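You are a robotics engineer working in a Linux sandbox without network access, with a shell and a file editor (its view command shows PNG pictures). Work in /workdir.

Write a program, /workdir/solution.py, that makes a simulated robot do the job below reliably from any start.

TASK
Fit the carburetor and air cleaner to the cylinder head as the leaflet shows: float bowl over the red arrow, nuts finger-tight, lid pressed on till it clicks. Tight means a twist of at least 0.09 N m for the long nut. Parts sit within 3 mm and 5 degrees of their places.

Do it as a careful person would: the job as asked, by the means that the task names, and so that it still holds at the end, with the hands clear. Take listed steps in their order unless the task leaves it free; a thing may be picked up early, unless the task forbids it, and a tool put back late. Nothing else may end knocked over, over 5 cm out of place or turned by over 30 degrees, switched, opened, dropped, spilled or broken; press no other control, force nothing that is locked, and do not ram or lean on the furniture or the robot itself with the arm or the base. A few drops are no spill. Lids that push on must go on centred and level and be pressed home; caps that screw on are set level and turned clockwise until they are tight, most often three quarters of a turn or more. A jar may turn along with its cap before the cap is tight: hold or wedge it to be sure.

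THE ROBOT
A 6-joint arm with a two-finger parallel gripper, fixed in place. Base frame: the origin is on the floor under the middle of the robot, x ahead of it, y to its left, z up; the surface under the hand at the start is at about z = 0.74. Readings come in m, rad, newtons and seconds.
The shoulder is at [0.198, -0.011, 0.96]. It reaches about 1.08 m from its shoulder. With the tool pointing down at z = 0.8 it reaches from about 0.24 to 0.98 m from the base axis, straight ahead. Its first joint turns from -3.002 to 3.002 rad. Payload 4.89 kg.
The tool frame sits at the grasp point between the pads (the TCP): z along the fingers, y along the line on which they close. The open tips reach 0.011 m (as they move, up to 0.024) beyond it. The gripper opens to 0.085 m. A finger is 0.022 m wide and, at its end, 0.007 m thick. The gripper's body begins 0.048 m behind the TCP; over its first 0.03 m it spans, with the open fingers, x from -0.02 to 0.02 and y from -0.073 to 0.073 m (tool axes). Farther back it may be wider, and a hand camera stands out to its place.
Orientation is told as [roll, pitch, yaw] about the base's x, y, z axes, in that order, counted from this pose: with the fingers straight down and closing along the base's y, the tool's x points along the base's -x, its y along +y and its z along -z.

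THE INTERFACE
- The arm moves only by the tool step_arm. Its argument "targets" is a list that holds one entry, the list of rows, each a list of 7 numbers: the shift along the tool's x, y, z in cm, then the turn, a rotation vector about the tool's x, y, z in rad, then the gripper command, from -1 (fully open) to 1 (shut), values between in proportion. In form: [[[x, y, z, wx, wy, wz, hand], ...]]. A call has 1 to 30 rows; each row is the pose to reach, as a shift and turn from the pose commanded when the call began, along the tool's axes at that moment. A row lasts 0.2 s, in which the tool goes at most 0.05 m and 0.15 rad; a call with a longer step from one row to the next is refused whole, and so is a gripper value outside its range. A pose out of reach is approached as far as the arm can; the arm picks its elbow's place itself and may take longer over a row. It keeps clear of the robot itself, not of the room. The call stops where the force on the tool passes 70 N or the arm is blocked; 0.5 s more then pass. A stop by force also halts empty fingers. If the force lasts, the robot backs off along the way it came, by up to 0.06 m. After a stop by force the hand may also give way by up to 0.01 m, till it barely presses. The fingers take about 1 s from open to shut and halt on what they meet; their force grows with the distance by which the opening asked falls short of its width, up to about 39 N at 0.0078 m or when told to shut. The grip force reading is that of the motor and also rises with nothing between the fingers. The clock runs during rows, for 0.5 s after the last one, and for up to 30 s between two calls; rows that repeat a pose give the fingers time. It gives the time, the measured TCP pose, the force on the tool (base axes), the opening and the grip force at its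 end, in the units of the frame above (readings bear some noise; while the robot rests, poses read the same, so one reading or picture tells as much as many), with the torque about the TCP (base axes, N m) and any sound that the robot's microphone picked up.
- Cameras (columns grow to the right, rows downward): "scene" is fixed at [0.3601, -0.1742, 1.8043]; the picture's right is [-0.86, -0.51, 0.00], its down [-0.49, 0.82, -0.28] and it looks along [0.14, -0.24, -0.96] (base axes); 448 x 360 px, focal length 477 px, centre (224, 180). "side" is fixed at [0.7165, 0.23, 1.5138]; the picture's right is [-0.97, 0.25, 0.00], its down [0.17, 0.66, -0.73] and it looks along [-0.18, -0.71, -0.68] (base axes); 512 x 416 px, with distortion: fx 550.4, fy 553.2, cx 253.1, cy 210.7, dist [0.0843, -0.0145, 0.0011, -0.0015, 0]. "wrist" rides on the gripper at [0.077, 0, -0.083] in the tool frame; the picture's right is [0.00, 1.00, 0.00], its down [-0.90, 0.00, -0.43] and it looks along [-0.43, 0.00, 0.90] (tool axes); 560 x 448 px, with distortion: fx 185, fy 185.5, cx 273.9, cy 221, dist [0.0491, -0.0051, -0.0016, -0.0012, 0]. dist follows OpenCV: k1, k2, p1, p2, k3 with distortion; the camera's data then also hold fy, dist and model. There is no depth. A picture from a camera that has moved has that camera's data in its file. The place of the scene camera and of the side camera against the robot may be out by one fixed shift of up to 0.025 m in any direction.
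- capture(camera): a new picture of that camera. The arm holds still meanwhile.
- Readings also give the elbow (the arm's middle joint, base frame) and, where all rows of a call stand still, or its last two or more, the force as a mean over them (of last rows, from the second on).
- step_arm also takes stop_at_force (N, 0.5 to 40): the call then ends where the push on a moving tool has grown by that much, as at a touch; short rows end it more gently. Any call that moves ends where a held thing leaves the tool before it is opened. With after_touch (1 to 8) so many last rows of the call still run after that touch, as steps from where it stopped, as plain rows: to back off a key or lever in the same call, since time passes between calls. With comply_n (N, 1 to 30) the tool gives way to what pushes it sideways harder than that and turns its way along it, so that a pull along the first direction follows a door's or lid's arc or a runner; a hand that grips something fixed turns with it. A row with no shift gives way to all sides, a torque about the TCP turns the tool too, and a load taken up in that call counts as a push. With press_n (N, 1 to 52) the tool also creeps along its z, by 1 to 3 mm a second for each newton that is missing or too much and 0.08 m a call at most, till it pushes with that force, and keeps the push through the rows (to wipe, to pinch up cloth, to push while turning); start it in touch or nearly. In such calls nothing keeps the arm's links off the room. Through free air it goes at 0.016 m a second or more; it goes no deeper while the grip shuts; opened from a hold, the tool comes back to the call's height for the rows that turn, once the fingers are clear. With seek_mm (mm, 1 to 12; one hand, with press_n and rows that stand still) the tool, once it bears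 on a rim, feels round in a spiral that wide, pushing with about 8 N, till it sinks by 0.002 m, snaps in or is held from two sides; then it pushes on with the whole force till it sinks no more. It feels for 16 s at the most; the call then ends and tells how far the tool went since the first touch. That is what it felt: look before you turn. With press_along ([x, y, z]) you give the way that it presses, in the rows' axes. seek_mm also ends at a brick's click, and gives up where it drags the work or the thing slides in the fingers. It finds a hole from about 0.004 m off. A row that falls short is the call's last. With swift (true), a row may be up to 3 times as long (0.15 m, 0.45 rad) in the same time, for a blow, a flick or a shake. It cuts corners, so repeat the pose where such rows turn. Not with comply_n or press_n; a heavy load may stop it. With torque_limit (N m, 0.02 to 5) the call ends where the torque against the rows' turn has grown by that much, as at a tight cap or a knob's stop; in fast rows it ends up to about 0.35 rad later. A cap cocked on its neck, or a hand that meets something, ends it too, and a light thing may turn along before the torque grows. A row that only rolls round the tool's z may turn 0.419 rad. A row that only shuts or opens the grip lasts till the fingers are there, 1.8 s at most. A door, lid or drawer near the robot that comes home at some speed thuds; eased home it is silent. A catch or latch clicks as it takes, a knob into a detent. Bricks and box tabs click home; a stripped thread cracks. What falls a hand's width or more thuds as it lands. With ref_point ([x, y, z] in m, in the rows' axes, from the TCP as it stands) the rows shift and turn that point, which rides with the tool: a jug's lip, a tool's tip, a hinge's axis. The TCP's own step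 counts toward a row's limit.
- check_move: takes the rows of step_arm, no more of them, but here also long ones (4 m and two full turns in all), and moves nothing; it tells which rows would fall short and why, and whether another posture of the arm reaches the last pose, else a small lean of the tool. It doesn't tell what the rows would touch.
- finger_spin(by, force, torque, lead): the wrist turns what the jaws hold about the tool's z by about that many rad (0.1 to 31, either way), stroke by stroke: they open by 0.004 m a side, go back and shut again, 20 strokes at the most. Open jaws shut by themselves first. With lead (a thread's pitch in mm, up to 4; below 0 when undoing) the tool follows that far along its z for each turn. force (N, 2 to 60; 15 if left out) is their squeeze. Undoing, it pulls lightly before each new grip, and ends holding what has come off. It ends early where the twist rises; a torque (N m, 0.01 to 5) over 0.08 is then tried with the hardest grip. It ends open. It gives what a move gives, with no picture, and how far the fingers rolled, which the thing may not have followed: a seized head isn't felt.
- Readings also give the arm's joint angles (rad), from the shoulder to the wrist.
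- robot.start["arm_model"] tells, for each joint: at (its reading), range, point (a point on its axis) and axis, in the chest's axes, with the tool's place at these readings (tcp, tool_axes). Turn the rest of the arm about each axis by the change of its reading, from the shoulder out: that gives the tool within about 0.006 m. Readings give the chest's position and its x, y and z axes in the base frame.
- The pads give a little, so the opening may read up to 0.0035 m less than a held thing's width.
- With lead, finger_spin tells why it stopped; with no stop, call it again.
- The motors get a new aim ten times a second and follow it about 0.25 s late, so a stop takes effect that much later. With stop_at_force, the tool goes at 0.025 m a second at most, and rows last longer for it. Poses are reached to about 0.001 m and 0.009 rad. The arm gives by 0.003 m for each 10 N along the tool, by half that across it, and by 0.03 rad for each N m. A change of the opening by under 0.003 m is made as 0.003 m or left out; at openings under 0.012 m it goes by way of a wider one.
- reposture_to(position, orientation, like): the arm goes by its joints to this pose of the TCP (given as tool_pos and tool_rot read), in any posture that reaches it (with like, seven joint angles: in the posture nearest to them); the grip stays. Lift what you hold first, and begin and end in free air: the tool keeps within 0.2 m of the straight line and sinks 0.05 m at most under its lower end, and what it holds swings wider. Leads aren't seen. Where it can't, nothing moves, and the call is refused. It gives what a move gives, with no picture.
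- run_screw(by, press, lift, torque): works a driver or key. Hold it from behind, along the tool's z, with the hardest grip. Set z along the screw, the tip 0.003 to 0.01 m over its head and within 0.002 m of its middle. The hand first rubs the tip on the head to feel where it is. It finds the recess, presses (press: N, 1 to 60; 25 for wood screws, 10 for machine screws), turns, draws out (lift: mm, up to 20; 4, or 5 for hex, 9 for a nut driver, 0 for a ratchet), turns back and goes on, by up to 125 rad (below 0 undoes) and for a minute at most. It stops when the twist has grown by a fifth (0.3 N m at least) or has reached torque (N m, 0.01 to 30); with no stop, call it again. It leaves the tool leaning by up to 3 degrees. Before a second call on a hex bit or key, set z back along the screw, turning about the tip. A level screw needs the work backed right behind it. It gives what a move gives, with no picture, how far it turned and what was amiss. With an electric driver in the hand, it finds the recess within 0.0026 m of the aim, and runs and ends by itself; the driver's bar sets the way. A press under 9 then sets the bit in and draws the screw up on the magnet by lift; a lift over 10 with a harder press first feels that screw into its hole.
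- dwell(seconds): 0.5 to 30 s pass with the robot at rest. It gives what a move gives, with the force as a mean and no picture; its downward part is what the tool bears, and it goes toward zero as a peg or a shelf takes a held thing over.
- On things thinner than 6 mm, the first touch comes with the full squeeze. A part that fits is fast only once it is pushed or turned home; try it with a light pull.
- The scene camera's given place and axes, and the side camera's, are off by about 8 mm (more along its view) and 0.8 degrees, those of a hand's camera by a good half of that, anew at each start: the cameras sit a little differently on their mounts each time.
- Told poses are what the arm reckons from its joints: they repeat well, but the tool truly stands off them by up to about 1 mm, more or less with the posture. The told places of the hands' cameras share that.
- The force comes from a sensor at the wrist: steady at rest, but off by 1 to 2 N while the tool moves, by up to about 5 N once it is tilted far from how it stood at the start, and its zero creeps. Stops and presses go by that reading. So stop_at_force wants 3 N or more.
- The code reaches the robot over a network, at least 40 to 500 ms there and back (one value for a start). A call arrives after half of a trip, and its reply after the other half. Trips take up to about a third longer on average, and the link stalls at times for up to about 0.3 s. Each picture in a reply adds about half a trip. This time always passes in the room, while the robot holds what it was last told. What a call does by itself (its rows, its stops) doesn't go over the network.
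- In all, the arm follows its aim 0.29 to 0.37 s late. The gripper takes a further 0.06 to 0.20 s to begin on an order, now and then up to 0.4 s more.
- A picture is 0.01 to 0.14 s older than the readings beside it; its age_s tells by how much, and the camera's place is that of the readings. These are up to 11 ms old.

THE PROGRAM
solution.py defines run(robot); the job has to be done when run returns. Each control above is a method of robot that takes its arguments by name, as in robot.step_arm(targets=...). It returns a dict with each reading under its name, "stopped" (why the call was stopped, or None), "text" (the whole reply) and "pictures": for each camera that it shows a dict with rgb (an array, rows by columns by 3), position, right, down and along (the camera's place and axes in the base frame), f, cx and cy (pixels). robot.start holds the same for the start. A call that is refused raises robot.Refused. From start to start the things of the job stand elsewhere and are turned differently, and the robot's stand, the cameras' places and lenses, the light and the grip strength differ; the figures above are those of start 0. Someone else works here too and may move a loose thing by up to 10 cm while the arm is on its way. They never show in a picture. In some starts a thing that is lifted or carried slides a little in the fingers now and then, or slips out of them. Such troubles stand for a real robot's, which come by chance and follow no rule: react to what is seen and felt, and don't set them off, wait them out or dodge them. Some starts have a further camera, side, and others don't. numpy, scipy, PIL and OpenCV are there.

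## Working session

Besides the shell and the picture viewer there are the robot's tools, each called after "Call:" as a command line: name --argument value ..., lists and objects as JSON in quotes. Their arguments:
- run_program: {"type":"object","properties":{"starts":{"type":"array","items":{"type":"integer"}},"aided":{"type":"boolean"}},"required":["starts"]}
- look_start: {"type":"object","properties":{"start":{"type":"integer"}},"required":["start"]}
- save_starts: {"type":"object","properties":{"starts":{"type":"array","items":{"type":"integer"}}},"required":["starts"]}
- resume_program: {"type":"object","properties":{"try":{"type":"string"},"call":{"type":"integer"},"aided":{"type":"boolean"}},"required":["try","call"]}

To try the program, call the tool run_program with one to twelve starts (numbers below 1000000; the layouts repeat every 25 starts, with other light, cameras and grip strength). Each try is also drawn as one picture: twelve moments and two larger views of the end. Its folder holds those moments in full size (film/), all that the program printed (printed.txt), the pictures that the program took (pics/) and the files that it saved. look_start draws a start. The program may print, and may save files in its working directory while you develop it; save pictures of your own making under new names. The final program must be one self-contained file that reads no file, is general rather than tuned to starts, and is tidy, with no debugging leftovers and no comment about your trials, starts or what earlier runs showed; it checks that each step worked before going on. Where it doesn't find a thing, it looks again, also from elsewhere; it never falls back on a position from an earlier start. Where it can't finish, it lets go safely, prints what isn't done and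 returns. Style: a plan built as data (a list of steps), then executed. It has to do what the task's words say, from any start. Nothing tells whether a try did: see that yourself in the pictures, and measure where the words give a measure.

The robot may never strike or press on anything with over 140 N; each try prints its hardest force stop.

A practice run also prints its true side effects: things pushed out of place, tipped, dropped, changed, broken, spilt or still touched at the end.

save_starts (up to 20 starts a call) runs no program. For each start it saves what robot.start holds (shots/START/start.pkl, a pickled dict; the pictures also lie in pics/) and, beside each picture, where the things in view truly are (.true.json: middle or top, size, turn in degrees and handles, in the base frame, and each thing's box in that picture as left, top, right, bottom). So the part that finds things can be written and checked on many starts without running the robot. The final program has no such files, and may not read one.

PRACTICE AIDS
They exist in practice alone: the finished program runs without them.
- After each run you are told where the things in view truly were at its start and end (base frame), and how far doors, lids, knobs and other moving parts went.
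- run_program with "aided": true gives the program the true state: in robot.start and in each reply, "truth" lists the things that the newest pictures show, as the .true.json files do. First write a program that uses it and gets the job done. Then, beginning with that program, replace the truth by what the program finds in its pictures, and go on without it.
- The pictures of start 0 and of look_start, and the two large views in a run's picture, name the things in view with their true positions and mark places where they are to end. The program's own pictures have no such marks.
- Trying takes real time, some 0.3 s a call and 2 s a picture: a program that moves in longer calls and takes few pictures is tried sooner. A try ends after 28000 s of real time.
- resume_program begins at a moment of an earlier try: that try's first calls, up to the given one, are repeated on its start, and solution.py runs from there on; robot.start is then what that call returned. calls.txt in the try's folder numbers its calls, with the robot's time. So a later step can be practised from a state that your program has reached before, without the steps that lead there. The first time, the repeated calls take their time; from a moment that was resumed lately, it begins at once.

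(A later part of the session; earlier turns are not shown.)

```bash
cd /workdir && sed -n 665,1120p solution.py
```

```text
SWINGS = [Pose(slide.p, turn(swing)) for slide in SLIDES[::2]
          for swing in (*np.outer((-0.15, 0.15, -0.3, 0.3), Y), Z * -0.1, Z * 0.1)]


def tint(log_colours):
    red, green, blue = np.moveaxis(log_colours, -1, 0)
    return np.stack([(red + green + blue) / 3, red - green, blue - green], -1)


def bench_colour(views, middle, z):
    sheet = Sheet(middle, 0.2, 0.3, 0.004, bearing(middle))
    laid = [sheet.lay(view, z) for view in views]
    return np.median(np.concatenate([tint(colours[sharp > 0]) for colours, sharp in laid]), 0)


def not_bench(views, sheet, z, bench):
    """Marks the cells of the sheet at which most pictures show another colour than the bench's."""
    laid = [sheet.lay(view, z) for view in views]
    return sum(sharpness ** 2 * (np.any(np.abs(tint(colours) - bench) > (0.55, 0.16, 0.16), -1) - 0.6)
               for colours, sharpness in laid) > 0


def colours_at(points, views, bench):
    """The median tint of each point that is in view."""
    seen = np.full((len(views), len(points), 3), np.nan)
    for row, view in zip(seen, views):
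        pixels = view.project(points)
        row[view.sees(pixels)] = (tint(view.sample(view.log, pixels)) - bench)[view.sees(pixels)]
    return np.nanmedian(seen[:, np.isfinite(seen[..., 0]).any(0)], 0) if np.isfinite(seen).any() else seen[0, :0]


def colour_match(model, pose, views, bench):
    """From 0 to 1: how well the pictures show the model's colours on what faces up at this pose."""
    marks, hues = {}, {}
    for surface in model.patches:
        points = surface.points[surface.normals @ pose.R[2] > 0.6]
        points = points[~model.edges.hidden(points, pose.R[2])]
        seen = colours_at(pose(points), views, bench)
        if len(seen) > 2:
            middle, spread = COLOURS[surface.colour]
            off_hue = np.median(seen, 0)[1:] - hues.setdefault(surface.colour, np.median(seen, 0)[1:])
            marks.setdefault(surface.colour, []).extend(
                1 / (1 + np.sum(((seen - middle) / spread) ** 4, 1) + (np.linalg.norm(off_hue) / 0.1) ** 4))
    return float(np.prod([np.mean(mark) for mark in marks.values()]) ** (1 / len(marks))) if marks else 0.0


def edge_field(views, sheet, z):
    """Edge directions (as doubled angles) on the plane at height z, averaged over the pictures."""
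    total, weight = 0.0, 0.0
    for view in views:
        colours, sharpness = sheet.lay(view, z)
        colours = cv2.GaussianBlur(tint(colours) * np.float32([1, 1.5, 1.5]), (0, 0), 0.7)
        slope = cv2.Sobel(colours, -1, 1, 0, scale=1 / 8) + 1j * cv2.Sobel(colours, -1, 0, 1, scale=1 / 8)
        total = total + sharpness ** 2 * np.sum(slope ** 2, -1) / (np.sum(np.abs(slope) ** 2, -1) + 0.04 ** 2)
        weight = weight + sharpness ** 2
    return total / (weight + 0.02)


def peaks(score, count, apart):
    """The cells (column, row) of the highest local maxima."""
    rows, columns = np.nonzero((score >= cv2.dilate(score, np.ones((apart, apart)))) & (score > 0))
    order = np.argsort(-score[rows, columns])[:count]
    return np.column_stack([columns[order], rows[order]])


def layers(model, lie):
    """The level edges that show from above when the model lies so, in the fullest bands of height."""
    up = lie.R[2]
    points, along, _ = model.edges.seen_from(10 * up)
    keep = np.abs(along @ up) < 0.7
    for aside in (*lie.R[:2], *-lie.R[:2]):
        keep &= ~model.edges.hidden(points, unit(up + 0.4 * aside), 0.0015)
    points, along = lie(points[keep]), along[keep] @ lie.R.T
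    found, total = [], len(points)
    while len(found) < 4 and len(points) > 0.12 * total:
        near = np.abs(points[:, 2] - points[:, 2:]) < 0.004
        band = near[near.sum(1).argmax()]
        found.append((points[band], np.arctan2(along[band, 1], along[band, 0])))
        points, along = points[~band], along[~band]
    return found


def search(model, lie, views, sheet, bench, avoid=(), supports=()):
    """The poses on the sheet at which the model, at the height and tilt of `lie`, is most like the pictures.

    They keep out of all that is in `avoid`, and near to one of the `supports`, if any are given.
    """
    bands = layers(model, lie)
    total = sum(len(points) for points, _ in bands)
    span = max(np.linalg.norm(points[:, :2], axis=1).max() for points, _ in bands) / sheet.step
    half = int(span) + 2
    fields = [edge_field(views, sheet, points[:, 2].mean()) for points, _ in bands]
    planes = [[cv2.GaussianBlur(part.astype(np.float32), (0, 0), 0.7) for part in (field.real, field.imag)]
              for field in fields]
    sweep = np.pi if model.symmetric and abs(lie.R[2, 2]) > 0.999 else 2 * np.pi
    best, best_angle = np.zeros((2,) + fields[0].shape, np.float32)
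    for angle in np.linspace(0, sweep, int(sweep * span / 1.8) + 1, endpoint=False):
        score = 0
        for (points, directions), pair in zip(bands, planes):
            cells = np.round(points @ turn_z(angle).T / sheet.step).astype(int) + half
            for plane, wave in zip(pair, (np.cos, np.sin)):
                kernel = np.zeros((2 * half + 1, 2 * half + 1), np.float32)
                np.add.at(kernel, (cells[:, 1], cells[:, 0]), -wave(2 * (directions + angle)) / total)
                score = score + cv2.filter2D(plane, -1, kernel, borderType=cv2.BORDER_CONSTANT)
        best_angle[score > best] = angle
        best = np.maximum(best, score)
    cells, floor = peaks(best, 2000, 9), lie(model.corners)[:, 2].min()
    if avoid:
        cells = cells[gap(avoid, sheet.point(cells, floor + 0.006)) > 0]
    if supports:
        cells = cells[gap(supports, sheet.point(cells, floor)) < span * sheet.step]
    found = []
    for (column, row), flip in product(cells[:24], (0.0, np.pi)[:2 - model.symmetric]):
        pose = Pose.flat(sheet.point([column, row], 0), sheet.frame.yaw + best_angle[row, column] + flip) @ lie
        found.append((float(best[row, column]) * (0.1 + 0.9 * colour_match(model, pose, views, bench)), pose))
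    return sorted(found, key=lambda entry: -entry[0])[:4]


def nearest_edges(edges, pose, view, reach):
    """For each edge point in view: where the picture shows an edge within `reach` pixels, and how clearly."""
    points, along, outward = edges.seen_from(pose.inverse()(view.camera.p))
    pixels = view.project(pose(points))
    across = unit(view.project(pose(points + along * 1e-4)) - pixels)[:, ::-1] * [1, -1]
    across *= np.where(np.sum(across * (view.project(pose(points + outward * 1e-4)) - pixels), 1) < 0, -1, 1)[:, None]
    offsets = np.arange(-reach - 1, reach + 1.01, 0.5)
    path = pixels[:, None] + across[:, None] * offsets[:, None]
    sideways = across[:, None, ::-1] * [0.7, -0.7]
    profile = sum(view.sample(view.soft, path + k * sideways) for k in (-1, 0, 1)) / 3
    slope = np.linalg.norm(profile[:, 2:] - profile[:, :-2], axis=2)
    before, here, after = slope[:, :-2], slope[:, 1:-1], slope[:, 2:]
    merit = here / (here + 0.1) * ((here >= before) & (here > after)) / (1 + (offsets[2:-2] / reach) ** 2)
    pick = np.arange(len(points)), merit.argmax(1)
    bow = np.minimum(before[pick] - 2 * here[pick] + after[pick], -1e-6)
    shift = offsets[2:-2][pick[1]] + np.clip(0.25 * (before[pick] - after[pick]) / bow, -0.25, 0.25)
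    clarity = (merit[pick] > 0) * here[pick] ** 2 / (here[pick] ** 2 + 0.04 ** 2)
    shown = view.sees(pixels)
    return points[shown], (pixels + across * shift[:, None])[shown], across[shown], clarity[shown]


def fit(edges, guess, views, slack, axes=np.eye(3), reaches=NEAR):
    """Lays the edges on the pictures.  Gives the pose, and the share of the edges that the pictures show there."""
    def posed(x):
        return Pose(guess.p + axes @ x[:3], turn(axes @ x[3:6]) @ guess.R)

    slack = np.r_[slack, 0.3]           # the last unknown is how much blur widens the thing, in pixels
    state, share = np.zeros(7), 0.0
    for reach in reaches:
        found = [(view, *nearest_edges(edges, posed(state), view, reach)) for view in views]
        clarity = np.concatenate([entry[4] for entry in found])
        if len(clarity) < 20:
            return guess, 0.0

        def errors(x):
            pose = posed(x)
            return np.concatenate([np.sum((view.project(pose(points)) - pixels) * across, 1) + x[6]
                                   for view, points, pixels, across, _ in found])

        for _ in range(3):
            error = errors(state)
            slopes = np.column_stack([errors(state + nudge) - error for nudge in 1e-5 * np.eye(7)]) / 1e-5 * slack
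            weight = clarity / (1 + (error / (reach * (0.3 if reach <= 4 else 0.6))) ** 2) ** 2
            state += slack * np.linalg.solve(slopes.T @ (slopes * weight[:, None]) + np.eye(7),
                                             -slopes.T @ (error * weight) - state / slack)
        share = float(np.mean(clarity * (np.abs(errors(state)) < 0.8)))
    return posed(state), share


@dataclass
class Sighting:
    pose: Pose
    like: float                 # from 0 to 1: how much the pictures look like the model there
    weight: float               # grows with the edges that this explains, too


def sighting(model, guess, views, bench, slack, reaches=NEAR):
    pose, share = fit(model.edges, guess, views, slack, reaches=reaches)
    like = share * np.sqrt(colour_match(model, pose, views, bench))
    shown = sum(len(model.edges.seen_from(pose.inverse()(view.camera.p))[0]) for view in views)
    return Sighting(pose, like, like * np.sqrt(shown))


def nut_likeness(pose, views, bench, known):
    """Glints blur a nut's edges, and any busy pattern has some like them; so it must stand out from an even ground.

    Ground that lies behind the `known` blocks does not count.
    """
    ground = at_height(pose(NUT.centre), pose(NUT.corners)[:, 2].min())
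    around = ground + [radius * heading(angle) for radius, angle in product((0.019, 0.023), np.arange(36) * np.pi / 18)]
    shares, evens = [], []
    for view in views:
        points, pixels, across, clarity = nearest_edges(NUT.edges, pose, view, 2.5)
        sight_lines = around + unit(view.camera.p - around) * np.arange(0.005, 0.08, 0.006)[:, None, None]
        colours = colours_at(around[gap(known, sight_lines).min(0) > 0.0015], [view], bench)
        if len(points) > 4 and len(colours) > 9:
            blur = max(0.8, 0.7 * MM * view.focal[0] / view.camera.inverse()(pose.p)[2])
            shares.append(np.mean(clarity * (np.abs(np.sum((view.project(pose(points)) - pixels) * across, 1)) < blur)))
            evens.append(np.mean(np.all(np.abs(colours - np.median(colours, 0)) < (0.35, 0.06, 0.06), 1)))
    return np.mean(shares) * np.mean(evens) * np.sqrt(colour_match(NUT, pose, views, bench)) if shares else 0.0


def by_place(model, sightings):
    """Groups sightings that overlap, each group by weight; the likeliest group first."""
    size, places = np.linalg.norm(model.bulk[0].half), []
    for seen in sorted(sightings, key=lambda seen: -seen.weight):
        middle = seen.pose(model.centre)
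        near = [place for place in places if np.linalg.norm(place[0].pose(model.centre) - middle) < size]
        if near:
            near[0].append(seen)
        else:
            places.append([seen])
    return sorted(places, key=lambda place: -place[0].like * place[0].weight)


def spot(model, lies, views, sheet, bench, slack, avoid=(), supports=(), slanted=()):
    """Sightings of the model on the sheet, in about one of these lies: the best one at each place, the likeliest first.

    Slanted views only help to judge.
    """
    guesses = [entry for lie in lies for entry in search(model, lie, views, sheet, bench, avoid, supports)]
    guesses = [pose for _, pose in sorted(guesses, key=lambda entry: -entry[0])[:min(3 + len(lies), 40)]]
    floors = np.array([lie(model.corners)[:, 2].min() for lie in lies])
    alikes = [ORIGIN] + [alike for alike in model.alikes if slack is LOOSE or alike.tilt < 0.1]
    nudges = NUDGES if slack is LOOSE else []
    found = []
    for count in (3, 1, 0):
        for guess, reaches in product(guesses, (NEAR, FAR) if slack is LOOSE else (NEAR,)):
            seen = sighting(model, guess, [*views, *slanted], bench, slack, reaches)
            afloat = np.abs(floors - seen.pose(model.corners)[:, 2].min()).min()
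            trespass = sum(np.mean(piece.distance(seen.pose(model.edges.point)) < -0.003) for piece in avoid)
            trust = np.interp(afloat, [0.002, 0.008], [1, 0.75]) * np.interp(trespass, [0.02, 0.1], [1, 0.6])
            like = nut_likeness(seen.pose, views, bench, supports) if model is NUT else seen.like
            found.append(Sighting(seen.pose, trust * like, trust * seen.weight))
        places = by_place(model, found)
        leaders = [seen.pose for place, share in zip(places, (count, count // 2)) for seen in place[:share]]
        guesses = [pose @ alike for pose, alike in product(leaders, alikes)]
        for pose, nudge in product(leaders, nudges):
            middle = ORIGIN.shifted(pose(model.centre))
            guesses.append(middle @ nudge @ middle.inverse() @ pose)
    return [place[0] for place in places] or [Sighting(ORIGIN, 0.0, 0.0)]


def traced(edges, pose, view, frame):
    """The edges just where this picture shows them, told in `frame`."""
    points, pixels, across, clarity = nearest_edges(edges, pose, view, 2)
    depth = view.camera.inverse()(pose(points))[:, 2:]
    here, along, outward = ((frame.inverse() @ view.camera)(view.rays(pixels + step) * depth)[clarity > 0.3]
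                            for step in (0, across[:, ::-1] * [1, -1], across))
    return Edges.of(here / MM, unit(along - here), unit(outward - here))


def best_fit(edges, guess, offsets, views, slack, margin, axes=np.eye(3)):
    """The best of the fits that begin at these offsets from the guess.  One that ends far off must win by `margin`."""
    fits = [fit(edges, guess @ offset, views, slack, axes) for offset in offsets]
    return max(fits, key=lambda entry: entry[1] - margin * (not entry[0].near(guess, 0.002, 1.0)))


def followed(edges, before, view):
    """The pose of a held thing that may have slid or swung in the fingers, and the share of its edges shown there."""
    pose, share = fit(edges, before, [view], SLIDING, before.R)
    if share < 0.6:
        pose, share = best_fit(edges, before, SLIDES, [view], SLIDING, 0.2, before.R)
    swung = fit(edges, pose, [view], SWINGING, before.R)
    pose, share = swung if swung[1] > share + 0.09 else (pose, share)
    if share < 0.45:
        swung = best_fit(edges, before, SWINGS, [view], SWINGING, 0.0, before.R)
        pose, share = swung if swung[1] > share + 0.15 else (pose, share)
    return pose, share


def stayed(edges, before, view):
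    """The same for a thing too small and shiny to be followed: its share is zero if it has slid."""
    middle = edges.point.mean(0)
    sight, shares = unit(before(middle) - view.camera.p), {True: 0.0, False: 0.0}
    for slide in SLIDES:
        pose, share = fit(edges, before @ slide, [view], SLIDING, before.R)
        same = bool(np.linalg.norm(np.cross(pose(middle) - before(middle), sight)) < 0.0015)
        shares[same] = max(shares[same], share)
    return before, shares[True] * (shares[False] < shares[True] + 0.1)


def bright_specks(views, sheet, z):
    """Small bright grey spots on an even ground, such as a nut makes from afar, the clearest first."""
    laid = [sheet.lay(view, z) for view in views]
    weight = sum(sharpness ** 2 for _, sharpness in laid)
    shine = sum(tint(colours) @ np.float32([0.5, -1.2, 1.0]) * sharpness ** 2 for colours, sharpness in laid)
    shine = cv2.GaussianBlur(shine / (weight + 1e-6), (0, 0), 1.6)
    ring = cv2.circle(np.zeros((25, 25), np.uint8), (12, 12), 9, 1, 2)
    high, low = cv2.dilate(shine, ring), cv2.erode(shine, ring)
    return sheet.point(peaks((shine - high) / (0.5 + high - low) * weight / (weight + 0.05), 30, 9), z)


# ---------------------------------------------------------------- the arm

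SHOULDER = np.array([0.06, 0.0, 0.96])
UPPER_ARM, FOREARM = 0.425, 0.392
FULL_OPENING = 0.085


def posture(tool):
    """The arm at a tool pose: the angles of its first and last joint, and the corners of its wrist from the hand up."""
    wrist = tool.p - 0.242 * tool.R[:, 2]
    swing = bearing(wrist - SHOULDER) - np.arcsin(0.134 / max(np.hypot(*(wrist - SHOULDER)[:2]), 0.135))
    beside = heading(swing + np.pi / 2)
    ahead = unit(np.cross(tool.R[:, 2], beside))
    roll = np.arctan2(np.cross(-ahead, tool.R[:, 0]) @ tool.R[:, 2], -ahead @ tool.R[:, 0])
    return swing, roll, (wrist, wrist - 0.1 * ahead, wrist - 0.1 * ahead - 0.127 * beside)


def arm_balls(tool):
    """Balls (x, y, z, radius) that fill the wrist and the forearm."""
    swing, _, (wrist, corner, forearm_end) = posture(tool)
    span = np.linalg.norm(forearm_end - SHOULDER)
    bend = np.arccos(np.clip((FOREARM ** 2 + span ** 2 - UPPER_ARM ** 2) / (2 * FOREARM * span), -1, 1))
    elbow = forearm_end + turn(heading(swing + np.pi / 2) * bend) @ unit(SHOULDER - forearm_end) * FOREARM
    joints = np.column_stack([[wrist, (wrist + corner) / 2, corner, (corner + forearm_end) / 2, forearm_end],
                              [0.058, 0.048, 0.058, 0.048, 0.058]])
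    return np.vstack([joints, np.linspace([*forearm_end, 0.043], [*elbow, 0.072], 17)])


def reachable(tool, span=0.815):
    swing, roll, (wrist, _, forearm_end) = posture(tool)
    toward_forearm = tool.R[:, 2] @ heading(swing - np.pi / 2)
    return (np.hypot(*(wrist - SHOULDER)[:2]) > 0.21 and 0.24 < np.linalg.norm(forearm_end - SHOULDER) < span
            and abs(swing) < 1.82 and abs(roll) < 2.98 and toward_forearm < 0.78)


class OutOfReach:
    """What lies too near to the shoulder, or too far from it, for the hand."""

    @staticmethod
    def distance(points):
        radius = np.linalg.norm((points - SHOULDER)[..., :2], axis=-1)
        return np.minimum(radius - 0.25, 1.1 - radius)


def strain(tool):
    """A cost for postures near the limits of the arm."""
    _, roll, (_, _, forearm_end) = posture(tool)
    span = np.linalg.norm(forearm_end - SHOULDER)
    return 0.02 * abs(roll) + float(np.interp(span, [0.24, 0.42, 0.78, 0.808, 0.815], [0.36, 0, 0, 0.06, 0.5]))


def lean_and_twist(tool):
    """Splits the tool's orientation into a turn about the vertical and a lean that follows it."""
    lean = unit(np.cross(-UP, tool.R[:, 2])) * lean_of(tool)
    return lean, bearing((turn(-lean) @ tool.R @ DOWN_AXES)[:, 0])


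def way(start, goal, pace):
    """Poses along the straight line, turning the way round that the last joint allows."""
    (lean_a, twist_a), (lean_b, twist_b) = lean_and_twist(start), lean_and_twist(goal)
    (swing_a, roll_a, _), (swing_b, roll_b, _) = posture(start), posture(goal)
    twist = (swing_b - swing_a) - (roll_b - roll_a)
    twist += wrap(twist_b - twist_a - twist)
    angle = abs(twist) + np.linalg.norm(lean_b - lean_a)
    count = int(max(np.linalg.norm(goal.p - start.p) / pace, angle / 0.14) + 0.999) or 1
    return [Pose(start.p + share * (goal.p - start.p),
                 turn(lean_a + share * (lean_b - lean_a)) @ turn_z(twist_a + share * twist) @ DOWN_AXES)
            for share in np.arange(1, count + 1) / count]


def nearest_between(start, goal, point):
    """The pose on the straight way that is nearest to the point."""
    step = start.inverse() @ goal
    share = np.clip(start.inverse()(point) @ step.p / max(step.p @ step.p, 1e-12), 0, 1)
    return start @ Pose(share * step.p, turn(share * turn_of(step.R)))


class Hand:
    """The robot's controls, in terms of poses in the base frame as the hand camera's data tell it."""

    def __init__(self, robot):
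        self.robot = robot
        self.fix = np.zeros(6)
        self.asked = FULL_OPENING
        self.carrying = False
        self.offsets = [np.zeros(3)]        # from the tool's readings to the camera's data
        self.note(robot.start)
        self.mount = Pose(CAMERA_IN_TOOL, self.pose.R.T @ told_place(robot.start["pictures"]["wrist"]).R)

    def note(self, reply):
        self.reply = reply
        axes = Rotation.from_euler("xyz", reply["tool_rot"]).as_matrix() @ DOWN_AXES
        self.aim = self.pose = Pose(reply["tool_pos"] + np.median(self.offsets[-9:], 0), axes)
        self.force = np.array(reply["contact_force"])
        self.opening = reply["grip_width"]
        self.gripping = reply["finger_force"] > 1.5

    def order(self, control, **arguments):
        try:
            self.note(getattr(self.robot, control)(**arguments))
        except self.robot.Refused as refusal:
            raise Trouble(f"the robot refused a move ({refusal})")

    def follow(self, poses, **options):
        """Runs rows on a straight way.  They count from the pose last commanded, which is followed up as `aim`."""
        start = self.aim
        steps = [start.inverse() @ pose for pose in poses]
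        rows = [[*map(float, 100 * step.p), *map(float, turn_of(step.R)), float(1 - 2 * self.asked / FULL_OPENING)]
                for step in steps]
        self.order("step_arm", targets=[rows], **options)
        aim = nearest_between(start, poses[-1], self.pose.p) if self.reply["stopped"] else poses[-1]
        if aim.near(self.pose, 0.003, 0.03):
            error = aim.inverse() @ self.pose
            far = not start.near(aim, 0.02, 0.05)       # in short moves the wrist stays where it is, within its play
            self.aim = aim @ Pose(error.p / 4, turn(far * turn_of(error.R) / 3))

    def move(self, goal, pace=0.03, touch=None):
        """Goes straight to the goal, by `pace` in each row.  Tells whether a touch stopped it."""
        options = {"stop_at_force": touch} if touch else {}
        for _ in range(len(way(self.aim, goal, pace)) // 20 + 3):
            poses = way(self.aim, goal, pace)[:20]
            self.follow(poses + poses[-1:] * (3 if pace > 0.003 else 0), **options)
            why = self.reply["stopped"] or ""
            if "left the tool" in why:
                if self.carrying:
                    raise Trouble("it slipped in the fingers")
            elif why and touch:
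                return True
            elif why:
                raise Trouble("the arm met something")
            elif self.pose.near(goal, 0.003, 0.03):
                return False
        raise Trouble("the arm fell short of a pose")

    def creep(self, goal, touch=4):
        """Nears the goal in short steps, so that a touch stays light.  Tells whether there was one."""
        back, force = self.aim.p - goal.p, self.force
        return any(self.move(goal.shifted(unit(back) * left), 0.0011, touch) or (self.force - force) @ unit(back) > 2.2
                   for left in [*np.arange(np.linalg.norm(back) - 0.002, 0.001, -0.002), 0.0])

    def rise(self, by, straighten=0.0):
        """Goes up, and on the way takes this share of the lean out of the hand."""
        self.move(Pose(self.aim.p + UP * by, turn(-straighten * lean_and_twist(self.aim)[0]) @ self.aim.R), 0.012)

    def grip(self, opening):
        """Opens or shuts the fingers, and waits till they are at rest; on a soft thing they may swing for a while."""
        self.asked = float(np.clip(opening, 0, FULL_OPENING))
        for rows in [7] + [4] * 10:
            before = self.opening
            self.follow([self.aim] * rows)
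            if abs(self.opening - before) < 0.0006 or (abs(self.opening - self.asked) < 0.0006 and not self.gripping):
                break

    def look(self):
        picture = self.robot.capture(camera="wrist")["pictures"]["wrist"]
        self.pose = told_place(picture) @ self.mount.inverse()
        self.offsets.append(self.pose.p - self.reply["tool_pos"])
        return View(picture, self.fix, self.pose, self.opening)


# ---------------------------------------------------------------- room to move

def finger_balls(opening):
    """Balls (x, y, z, radius) that fill the fingers, in the tool frame."""
    pad, tip = opening / 2 / MM, tip_reach(opening) / MM
```

```bash
cd /workdir && sed -n 1120,1560p solution.py
```

```text
    pad, tip = opening / 2 / MM, tip_reach(opening) / MM
    return MM * np.array([(x, side * (pad + radius), tip - back, radius) for side in (-1, 1)
                          for back, radius in ((3.5, 3.7), (11, 4.2), (20, 5), (31, 7))
                          for x in (radius - 11, 0, 11 - radius)])


def body_balls(opening):
    pad, tip = opening / 2 / MM, tip_reach(opening) / MM
    knuckles = [(x, side * y, z, radius) for side in (-1, 1) for x in (-7, 7)
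                for y, z, radius in ((pad + 11, tip - 46, 12), (pad / 2 + 30, -42, 13), (58, -62, 14), (20, -62, 14))]
    trunk = [(0, 0, z, 40) for z in (-92, -130, -170, -205)]
    collar = [(*37 * heading(angle)[:2], -108, 17) for angle in np.radians(np.arange(120, 241, 30))]
    return MM * np.array(knuckles + trunk + collar + [(82, 0, -94, 21), (55, 0, -110, 20)])


def lowest(balls, tool):
    return (tool(balls[:, :3])[:, 2] - balls[:, 3]).min()


def clearance(tool, opening, blocks, floor, held=None):
    """The least distance of arm, hand and held points from the blocks; of all but the fingers from the floor."""
    arm, body, fingers = arm_balls(tool), body_balls(opening), finger_balls(opening)
    carried = np.zeros((0, 3)) if held is None else tool(held)
    centres = np.vstack([arm[:, :3], tool(body[:, :3]), tool(fingers[:, :3]), carried])
    radii = np.concatenate([arm[:, 3], body[:, 3], fingers[:, 3], np.zeros(len(carried))])
    over_floor = (centres[:, 2] - radii - floor)[:len(arm) + len(body)].min()
    return min([over_floor] + [(piece.distance(centres) - radii).min() for piece in blocks])


def route(start, goal, room):
    """Waypoints up, across and down: the shortest such way that reach and `room(pose)` allow."""
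    def raised(pose, z, pull):
        return Pose(at_height(pose.p, max(z, pose.p[2])) - heading(bearing(pose.p - SHOULDER)) * pull, pose.R)

    def stops(z, pull_out, pull_in):
        return [start, raised(start, z, pull_out), raised(goal, z, pull_in), goal]

    def length(option):
        return np.linalg.norm(np.diff([stop.p for stop in stops(*option)], axis=0), axis=1).sum()

    def spare(a, b):
        """The least room on a leg, beyond a margin that shrinks toward the ends of the route."""
        return min(room(pose) - min(0.025, 0.2 * pose.gap_to(start)[0], 0.2 * pose.gap_to(goal)[0])
                   if reachable(pose) or pose.near(start, 0.01, 0.1) else -1.0 for pose in way(a, b, 0.02))

    way_out = cache(lambda z, pull: spare(start, raised(start, z, pull)))
    way_in = cache(lambda z, pull: spare(raised(goal, z, pull), goal))
    heights, pulls = [0.0] * start.near(goal, 0.05, 0.5) + [0.86, 0.89, 0.92, 0.97, 1.02, 1.08], (0, 0.04, 0.1, 0.2)
    best, best_room = None, -0.008
    for z, pull_out, pull_in in sorted(product(heights, pulls, pulls), key=length):
        if best_room <= 0 and min(way_out(z, pull_out), way_in(z, pull_in)) > best_room:
            _, out, back, _ = stops(z, pull_out, pull_in)
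            least = min(way_out(z, pull_out), way_in(z, pull_in), spare(out, back))
            if least > best_room:
                best, best_room = [out, back, goal], least
    if best is None:
        raise NoWay("there is no clear way for the arm")
    return best


@dataclass
class Grasp:
    tool: Pose                  # in the part's frame
    width: float
    fits: bool
    cost: float
    opening: float
    approach: np.ndarray        # in the part's frame: the side from which the hand comes
    skims: bool = False         # from there the hand feels its way down till the fingertips bear


def grasps(model, floor, far):
    """All ways to hold a part that keep the fingers above `floor`, the plainest first.

    The hand may lean about the line on which it closes; for a far part, that line may slope as well.
    """
    leans, slopes = (np.arange(-60, 61, 2.5), np.arange(-25, 26, 2.5)) if far else (np.arange(-60, 61, 7.5), [0])
    found = []
    for pinch, side, lean, slope in product(model.pinches, (-1, 1), np.radians(leans), np.radians(slopes)):
        deepest = MM * pinch.floor if pinch.skims else max(MM * pinch.floor, floor)
        if deepest > MM * (pinch.floor + 2) or lean > np.radians(pinch.steepest) or (slope and pinch.skims):
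            continue
        yaw = np.radians(pinch.across) + side * np.pi / 2
        axes = turn(heading(yaw) * slope) @ tool_axes(yaw, lean)
        width = MM * pinch.width / np.cos(slope)
        touch = MM * np.array(pinch.touch) - UP * width / 2 * abs(np.sin(slope))
        cover = min(MM * pinch.touch[2] - deepest, 0.006 if slope else 1)
        if slope and touch[2] - cover - (width / 2 + 0.012) * abs(np.sin(slope)) < floor:
            continue
        sine, cosine = abs(np.sin(lean)), np.cos(lean)
        inward = min(0.011, cover / (2 * sine + 1e-9))
        on_pad = [np.sign(lean) * (0.011 - inward), 0, tip_reach(width) - (cover - inward * sine) / cosine]
        tool = Pose(touch - axes @ on_pad + UP * 0.0025 * pinch.skims, axes)
        cost = pinch.cost + lean ** 2 + 0.1 * (lean > 0) + 3 * abs(slope) + 0.5 * bool(slope)
        found += [Grasp(tool, width, pinch.fits and not slope, cost + extra, width + play, UP, pinch.skims)
                  for play, extra in ((0.014, 0), (0.008, 0.05), (0.005, 0.3))]
    return sorted(found, key=lambda grasp: grasp.cost)


def stances(model, held, width):
    """Ways to stand a held part on the bench that leave room for the hand, the most upright first."""
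    lean = lean_of(held.inverse())
    for tilt in np.arange(max(0, lean - 1.3), lean + 0.01, 0.12):
        stance = model.resting(turn(unit(np.cross(UP, held.R[2])) * tilt))
        stance = stance.shifted(UP * max(0, 0.0005 - lowest(finger_balls(width + 0.011), stance @ held.inverse())))
        if lowest(body_balls(width + 0.011), stance @ held.inverse()) > 0.012:
            yield stance


def rescues(model, pose, floor):
    """All ways to pick up a part however it lies, first those by which it can be set down most upright."""
    found = []
    for (axis, width, middle), side, lean in product(model.handles, (-1, 1), np.radians(np.arange(-64, 65, 8))):
        across, width = side * pose.R @ axis, MM * width
        yaw, slope = bearing(across) - np.pi / 2, np.arcsin(np.clip(across[2], -1, 1))
        roll = turn(heading(yaw) * slope)
        axes = pose.R.T @ roll @ tool_axes(yaw, lean)
        for (depth, aside), play in product(product((0.012, 0.008, 0.005, 0.002), (0, -0.007, 0.007)), (0.016, 0.008)):
            tool = Pose(MM * np.array(middle) - axes @ [aside, 0, tip_reach(width) - depth], axes)
            fingers, body = finger_balls(width + 0.004), body_balls(width + play)
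            if (lowest(finger_balls(width + play), pose @ tool) > floor and lowest(body, pose @ tool) > floor + 0.006
                    and all((solid.distance(tool(balls[:, :3])) > balls[:, 3] - 0.001).all()
                            for solid in model.edges.solids for balls in (fingers, body))):
                tilt = next((stance.tilt for stance in stances(model, tool.inverse(), width)), np.pi)
                cost = (1.5 * tilt + 0.3 * lean ** 2 + 0.8 * abs(slope) + 30 * (0.012 - depth) + 20 * (0.016 - play)
                        + 10 * abs(aside) + 4 * np.linalg.norm(MM * np.array(middle) - model.centre))
                found.append(Grasp(tool, width, False, cost, width + play, roll[:, 2] @ pose.R))
    return sorted(found, key=lambda grasp: grasp.cost)


def fingertips_on(point, opening):
    """Tool poses that have the lowest edge of the fingertips on this point, the most upright first."""
    for lean, yaw in product((0, -0.3, -0.6, -0.9), np.arange(12) * np.pi / 6):
        axes = tool_axes(bearing(point - SHOULDER) + yaw, lean)
        yield Pose(point - axes @ [0.011 * np.sign(lean), 0, tip_reach(opening)], axes)


def viewpoints(point, distance, swing, slant):
    """Tool poses from which the hand camera has the point in clear view, the nearest to the wish first."""
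    sight = turn(Y * -np.interp(distance, [0.09, 0.13], [0, 0.25])) @ Z
    leans = sorted((0, 0.2, 0.4, 0.6), key=lambda lean: abs(lean - slant))
    for farther, lean, share in product((0, 0.05, 0.1, 0.18), leans, (1, 0.7, 0.4, 0)):
        axes = tool_axes(bearing(point - SHOULDER) + share * swing, lean)
        yield Pose(point - axes @ (CAMERA_IN_TOOL + (distance + farther) * sight), axes)


# ---------------------------------------------------------------- the plan

@dataclass(eq=False)
class Step:
    model: Model
    seat: float                 # mm over the bench: where its underside comes to rest when set on
    entry: float                # mm: where its underside meets the studs or the lip that guide it
    x: float = 0.0              # mm along the studs
    on_base: bool = False       # guided by the lip of the air cleaner base
    foot: float = -5.0          # mm: in its place, its edges up to this height are hidden, or blend with others
    finish: str = ""            # what is done once it is set on


PLAN = [
    Step(PORT_GASKET, PORT_Z, STUD_TIP_Z),
    Step(INSULATOR, 65.5, STUD_TIP_Z),
    Step(CARB_GASKET, 79.5, STUD_TIP_Z),
    Step(CARBURETOR, 81, STUD_TIP_Z),
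    Step(SPACER, 133, STUD_TIP_Z),
    Step(BASE, 137, STUD_TIP_Z),
    Step(NUT, 147.8, STUD_TIP_Z, x=-STUD_X, finish="tighten"),
    Step(NUT, 147.8, STUD_TIP_Z, x=STUD_X, finish="tighten"),
    Step(FILTER, 141, 149, on_base=True, foot=12),
    Step(FOAM, 169, 177, foot=5),
    Step(LID, 142.5, 149, on_base=True, finish="press"),
]
BASE_STEP = PLAN[5]
FLOOR_Z = 141                   # mm: the floor of the base, on which the nuts and the lid end
HEAD_BODY = slice(1, 4)         # of the head's blocks; a fallen part may lie on its plate or hang on its studs
HOVER = 0.045
LIKE = 0.3                      # a likeness above this shows a thing that is expected there
NUT_TORQUE = 0.16
TRIES = 14
NUT_STANDS = [(0.09, -1.5, 0.4), (0.09, 1.5, 0.4), (0.09, 0, 0.4)]        # views: distance, swing, slant
FALLEN_STANDS = [(0.14, -1.3, 0.4), (0.14, 1.3, 0.4), (0.14, 0, 0)]
ACROSS = np.arange(-0.54, 0.55, 0.18)
SWEEPS = [[(0.68, 1.0, ACROSS, 0.0), (0.46, 0.98, ACROSS[::-1], 0.0)],          # rows of views over the whole bench
          [(0.4, 1.0, ACROSS, -1.2), (0.66, 1.04, ACROSS[::-1], 1.2)]]
FEELING = 0.9 * MM * np.array([(0, 0), (0, 0), (1, 0), (-1, 0), (0, 1), (0, -1), (1, 1), (-1, -1), (1, -1), (-1, 1),
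                               (2, 0), (-2, 0), (0, 2), (0, -2)]) @ [X, Y]      # offsets tried where a part catches
MISFITS = [Pose(MM * np.array([x, y, z]), turn([roll, pitch, 0])) for x, y, z, roll, pitch in
           [(x, y, 0, 0, 0) for x, y in product((0, -5, 5, -10, 10), (0, -5, 5))]
           + [(0, 0, 4, roll, pitch) for roll, pitch in ((0.16, 0), (-0.16, 0), (0, 0.07), (0, -0.07))]
           + [(0, 0, z, 0, 0) for z in (4, 8, 12, 16)]]
NUT_MISFITS = [NUT_LYING @ Pose.flat(UP * z * MM, yaw) @ end @ NUT_LYING.inverse()
               for z, yaw, end in product((0, 3, 6), (0, -0.35, 0.35), (ORIGIN, NUT_ON_HEAD))]


@dataclass
class Hold:
    """A part in the fingers."""
    step: Step
    grasp: Grasp
    pads: Pose                  # in the tool frame: where the pads met the part; it goes along if the part slides
    part: Pose                  # in the frame `pads`
    outline: Edges              # in the frame `pads`: what the hand camera saw of the part when it was gripped

    @property
    def pose(self):
        return self.pads @ self.part


# ---------------------------------------------------------------- the job

class Job:
    def __init__(self, robot):
        self.hand = Hand(robot)
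        scene = robot.start["pictures"]["scene"]
        along = np.array(scene["along"])
        self.middle = scene["position"] + along * (BENCH_Z - scene["position"][2]) / along[2]
        self.z = BENCH_Z
        self.bench = None       # its colour
        self.head = None
        self.base = None        # the air cleaner base's pose under the nuts
        self.fixed = []         # blocks of what stays in place
        self.leaflet = []       # those of them that are the leaflet
        self.places = {}        # step: where its part was last seen
        self.stands = {}        # step: its part's place on the gasket stand
        self.fallen = set()     # steps whose parts may not lie right side up
        self.done = []
        self.hold = None
        self.tried = []         # tool poses at which the fingers did not get their part
        self.area = None        # the part of the bench that the job's things stood on
        self.foreign = None     # where other things stand, and all that is far from the area

    # ---- moving

    def blocks(self, without=None):
        return self.fixed + [piece.at(pose) for step, pose in self.places.items() if step is not without
                             for piece in step.model.bulk]

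    def room(self, tool, opening, blocks, rise=HOVER, approach=UP):
        """The least clearance on the way down to this pose; none if it is out of reach."""
        if not (reachable(tool) and reachable(tool.shifted(approach * rise))):
            return 0.0
        least = np.inf
        for shift in np.outer((0, 0.025, 0.05, 0.075, 0.1), approach):
            if least > 0:
                least = min(least, clearance(tool.shifted(shift), opening, blocks, self.z + 0.006))
        return least

    def travel(self, goal, opening=None):
        hand = self.hand
        step = self.hold and self.hold.step
        blocks, points = self.blocks(step), self.hold.pose(step.model.points) if step else None
        widest = max(hand.opening, opening or 0)
        stops = route(hand.pose, goal, lambda tool: clearance(tool, widest, blocks, self.z, points))
        for stop in stops:
            if not hand.pose.near(stop, 0.002, 0.02):
                hand.move(stop)
            hand.asked = opening or hand.asked

    def view(self, point, distance, swing=0.0, slant=0.0):
        blocks = self.blocks()
        for tool in viewpoints(point, distance, swing, slant):
            headroom = 0.016 if self.foreign.distance(tool.p) > 0.08 else 0.065
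            if (reachable(tool, 0.805) and clearance(tool, FULL_OPENING, blocks, self.z) > 0.012
                    and lowest(finger_balls(FULL_OPENING), tool) > self.z + headroom):
                with suppress(NoWay):
                    self.travel(tool, FULL_OPENING)
                    return self.hand.look()
        raise Trouble("there is no place to look from")

    # ---- looking

    def sweep(self, radius, z, offsets, swing=0.0):
        """Pictures from a row of places across the bench."""
        ahead, views = bearing(self.middle), []
        for offset in offsets:
            tool = Pose(turn_z(ahead) @ [radius, offset, z], tool_axes(ahead + swing))
            if reachable(tool, 0.805) and clearance(tool, FULL_OPENING, self.blocks(), self.z) > 0.012:
                with suppress(NoWay):
                    self.travel(tool, FULL_OPENING)
                    views.append(self.hand.look())
        return views

    def whole_bench(self):
        return Sheet(self.middle + heading(bearing(self.middle)) * 0.04, 0.42, 0.7, 0.002, bearing(self.middle))

    def survey(self):
        """Calibrates the hand camera, and finds the head, the leaflet and the parts."""
        hand, ahead = self.hand, bearing(self.middle)
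        radius = np.clip(np.hypot(*self.middle[:2]), 0.6, 0.72)
        views = self.sweep(radius, 1.04, (-0.36, -0.18, 0, 0.18, 0.36))
        focus = heading(ahead) * (radius - 0.1) + UP * BENCH_Z
        for swing, lean, height in ((1.45, 0, 0.3), (0, -0.5, 0.34), (-1.45, 0, 0.3), (0, 0.3, 0.3)):
            axes = tool_axes(ahead + swing, lean)
            sight = axes @ [-np.sin(0.3), 0, np.cos(0.3)]
            place = focus + sight * height / sight[2] - axes @ CAMERA_IN_TOOL
            self.travel(Pose(at_height(place, max(place[2], 0.97)), axes))
            views.append(hand.look())
        hand.fix, self.z = calibrate(views[1:4] + views[5:], focus + heading(ahead) * 0.1)
        for view in views:
            view.correct(hand.fix)
        self.bench = bench_colour(views[:5], self.middle, self.z)
        sheet, level = self.whole_bench(), ORIGIN.shifted(UP * self.z)
        head = spot(HEAD, [level], views, sheet, self.bench, LYING)[0]
        if head.like < LIKE / 2:
            others = self.sweep(radius - 0.15, 1.04, (0.4, 0.13, -0.13, -0.4), 0.8)
            head = spot(HEAD, [level], others, sheet, self.bench, LYING)[0]
        if head.like < LIKE / 2:
            raise Trouble("the cylinder head was not found")
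        self.head, self.fixed = head.pose, [piece.at(head.pose) for piece in HEAD.bulk]
        for score, pose in search(LEAFLET, level, views, sheet, self.bench):
            behind_head = pose.R[:, 1] @ heading(ahead) > 0 and pose.inverse()(self.head.p)[1] < -0.08
            if score > 0.4 and behind_head and not self.leaflet:
                self.leaflet = [piece.at(pose) for piece in LEAFLET.bulk]
        self.fixed += self.leaflet
        self.note_places([step for step in PLAN if step.model is not NUT], views)
        self.stands = {step: pose for step, pose in self.places.items() if pose.p[2] > self.z + 0.008}
        self.fixed += [STAND.at(pose) for pose in self.stands.values()]
        self.chart(views)
        self.note_places([step for step in PLAN if step.model is NUT], views)
        close = [self.view(self.head(UP * STUD_TIP_Z * MM), 0.14, swing) for swing in (-1.4, 1.4, 0)]
        head = sighting(HEAD, self.head, close, self.bench, LYING)
        if head.like < LIKE:
            raise Trouble("the cylinder head could not be measured")
        self.head = head.pose

    def note_places(self, steps, views):
        for step in steps:
            for guess in self.locate(step, views)[:1]:
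                self.places[step] = guess

    def chart(self, views):
        """Maps the area of the job's things, and what else stands on the bench that is larger than a nut."""
        sheet = Sheet(self.middle, 0.6, 0.9, 0.004, bearing(self.middle))
        points = sheet.point(sheet.cells, self.z + 0.005)
        hull = cv2.convexHull(sheet.cell([pose.p for pose in (self.head, *self.places.values())]))
        self.area = Region(sheet, cv2.fillConvexPoly(np.zeros(points.shape[:2], np.uint8), hull, 1) > 0)
        others = not_bench(views, sheet, self.z, self.bench) & (gap(self.blocks(), points) > 0.03)
        _, labels, sizes, _ = cv2.connectedComponentsWithStats(np.uint8(others))
        others &= sizes[labels, cv2.CC_STAT_AREA] > 30
        self.foreign = Region(sheet, others | (self.area.distance(points) > 0.42))

    def sight(self, step, views, sheet, heights=(), props=(0.4,), slanted=()):
        """Sightings of the step's part on the sheet: on the bench, its stand, or things of these heights."""
        model = step.model
        if step in self.fallen:
            lies = [lie.shifted(UP * self.z) for lie in model.lies(props)]
            lies += [lie.shifted(UP * z) for lie in model.lies(props[1::2]) for z in heights
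                     if model is NUT or abs(lie.R[2, 2]) > 0.87]
            slack, avoid = LOOSE, self.leaflet + self.fixed[HEAD_BODY]
        else:
            lies, slack, avoid = [ORIGIN.shifted(UP * self.z)], LYING, self.fixed[:len(HEAD.bulk)]
        lies += [ORIGIN.shifted(UP * (self.z + model.rest))] * bool(model.rest)
        avoid = [OutOfReach, *([self.foreign, *self.blocks(step)] if model is NUT else avoid)]
        supports = [BENCH.at(ORIGIN.shifted(UP * self.z)), *self.blocks(step)]
        return spot(model, lies, views, sheet, self.bench, slack, avoid, supports, slanted)

    def locate(self, step, views):
        """Where on the bench the step's part may be, as well as pictures from afar can tell, the likeliest first."""
        if step.model is NUT:
            specks = bright_specks(views, self.whole_bench(), self.z + 0.009)
            specks = specks[gap([OutOfReach, self.foreign, *self.blocks(step)], specks) > 0.008]
            return [Pose.flat(at_height(speck, self.z), 0) for speck in specks[:3]]
        return [seen.pose for seen in self.sight(step, views, self.whole_bench())[:2] if seen.like > LIKE / 2]

    def look_at(self, step):
        """Looks closely at a part that should lie right side up where it was seen, and notes its pose."""
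        model, middle = step.model, at_height(self.places[step](step.model.centre), self.z)
        stands = NUT_STANDS if model is NUT else [(0.15, 1.3)] * (not model.symmetric) + [(0.15, 0)]
        seen = self.sight(step, [self.view(middle, *stand) for stand in stands], Sheet(middle, 0.09, 0.09, 0.001))[0]
        if seen.like > model.like:
            self.places[step] = seen.pose
        return seen.like > model.like

    def supports(self, step, point, radius):
        """The heights of what the step's part may have come to lie on, within this radius of a point."""
        tops = [piece.points()[:, 2].max() for piece in self.blocks(step)
                if piece.half[:2].min() > 0.012 and piece.distance(at_height(point, piece.pose.p[2])) < radius]
        if np.hypot(*(point - self.head.p)[:2]) < 0.04:         # it may hang on the studs
            tops += [self.seat(step, z).p[2] for z in np.arange(STUD_TIP_Z, step.seat, -13)]
        return {round(z / 0.003) * 0.003 for z in tops if z < self.z + 0.2}

    def look_round(self, step, guess, radius):
        """Looks for the step's part round this pose, however it may lie.  Gives its likeness and its pose."""
        model, small = step.model, step.model is NUT
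        self.places[step] = guess
        middle, pitch = guess(model.centre), 0.001 if small else 0.002
        over_head = np.hypot(*(middle - self.head.p)[:2]) < 0.04
        point = at_height(middle, self.seat(step).p[2] if over_head else self.z)
        wide = [self.view(point, 0.17 if small else 0.23, swing) for swing in (-1.3, 1.3, 0)]
        seen = self.sight(step, wide, Sheet(middle, radius, radius, pitch), self.supports(step, middle, 0.1))[0]
        if seen.like < 0.6 * model.like_fallen:
            return 0.0, guess
        self.places[step], middle = seen.pose, seen.pose(model.centre)
        close = [self.view(middle, *stand) for stand in (NUT_STANDS if small else FALLEN_STANDS)]
        views, slanted = (close, []) if small else (wide + close[2:], close[:2])
        heights = self.supports(step, middle, 0.02)
        seen = self.sight(step, views, Sheet(middle, 0.08, 0.08, pitch), heights, (0.22, 0.45, 0.7), slanted)[0]
        pose = seen.pose
        if (abs(pose.R[2, 0]) < 0.25) if small else (pose.tilt < 0.08):
            z = min({self.z, self.z + model.rest, *heights}, key=lambda z: abs(z - pose(model.corners)[:, 2].min()))
            level = Pose.flat(at_height(pose(model.centre), z), pose.yaw) @ model.resting(np.eye(3))
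            pose = fit(model.edges, level, views, LYING if z == self.z else RAISED)[0]
        return seen.like, pose

    def find(self, step):
        """Looks where the part was last seen, then round about, then all over the bench."""
        if step.model is NUT:           # it mostly falls on its side, as it lay at first
            self.fallen.discard(step)
        with suppress(Trouble):
            if step in self.places and step not in self.fallen and self.look_at(step):
                return
        self.fallen.add(step)
        like, pose = 0.0, self.places.get(step)
        for radius, guess in self.guesses(step):
            with suppress(Trouble):
                like, pose = max((like, pose), self.look_round(step, guess, radius), key=lambda entry: entry[0])
            if like > step.model.like_sure:
                break
        if pose:
            self.places[step] = pose
        if like < step.model.like_fallen:
            raise Lost("it was not found")

    def guesses(self, step):
        """Poses round which to look for the step's part, each with how far round."""
        if step in self.places:
            yield 0.17 if step.model is NUT else 0.21, self.places[step]
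        for rows in SWEEPS:
            for guess in self.locate(step, [view for row in rows for view in self.sweep(*row)]):
                yield 0.09, guess

    def measure_hold(self):
        """Looks whether the part has slid in the fingers, and gives its pose in the tool frame."""
        hold, hand = self.hold, self.hand
        view = hand.look()
        before = hand.pose @ hold.pads
        pads, share = (stayed if hold.step.model is NUT else followed)(hold.outline, before, view)
        if share < 0.3 or not hand.gripping:
            raise Trouble("it is not seen where it was gripped")
        hold.pads = hand.pose.inverse() @ pads
        return hold.pose
```

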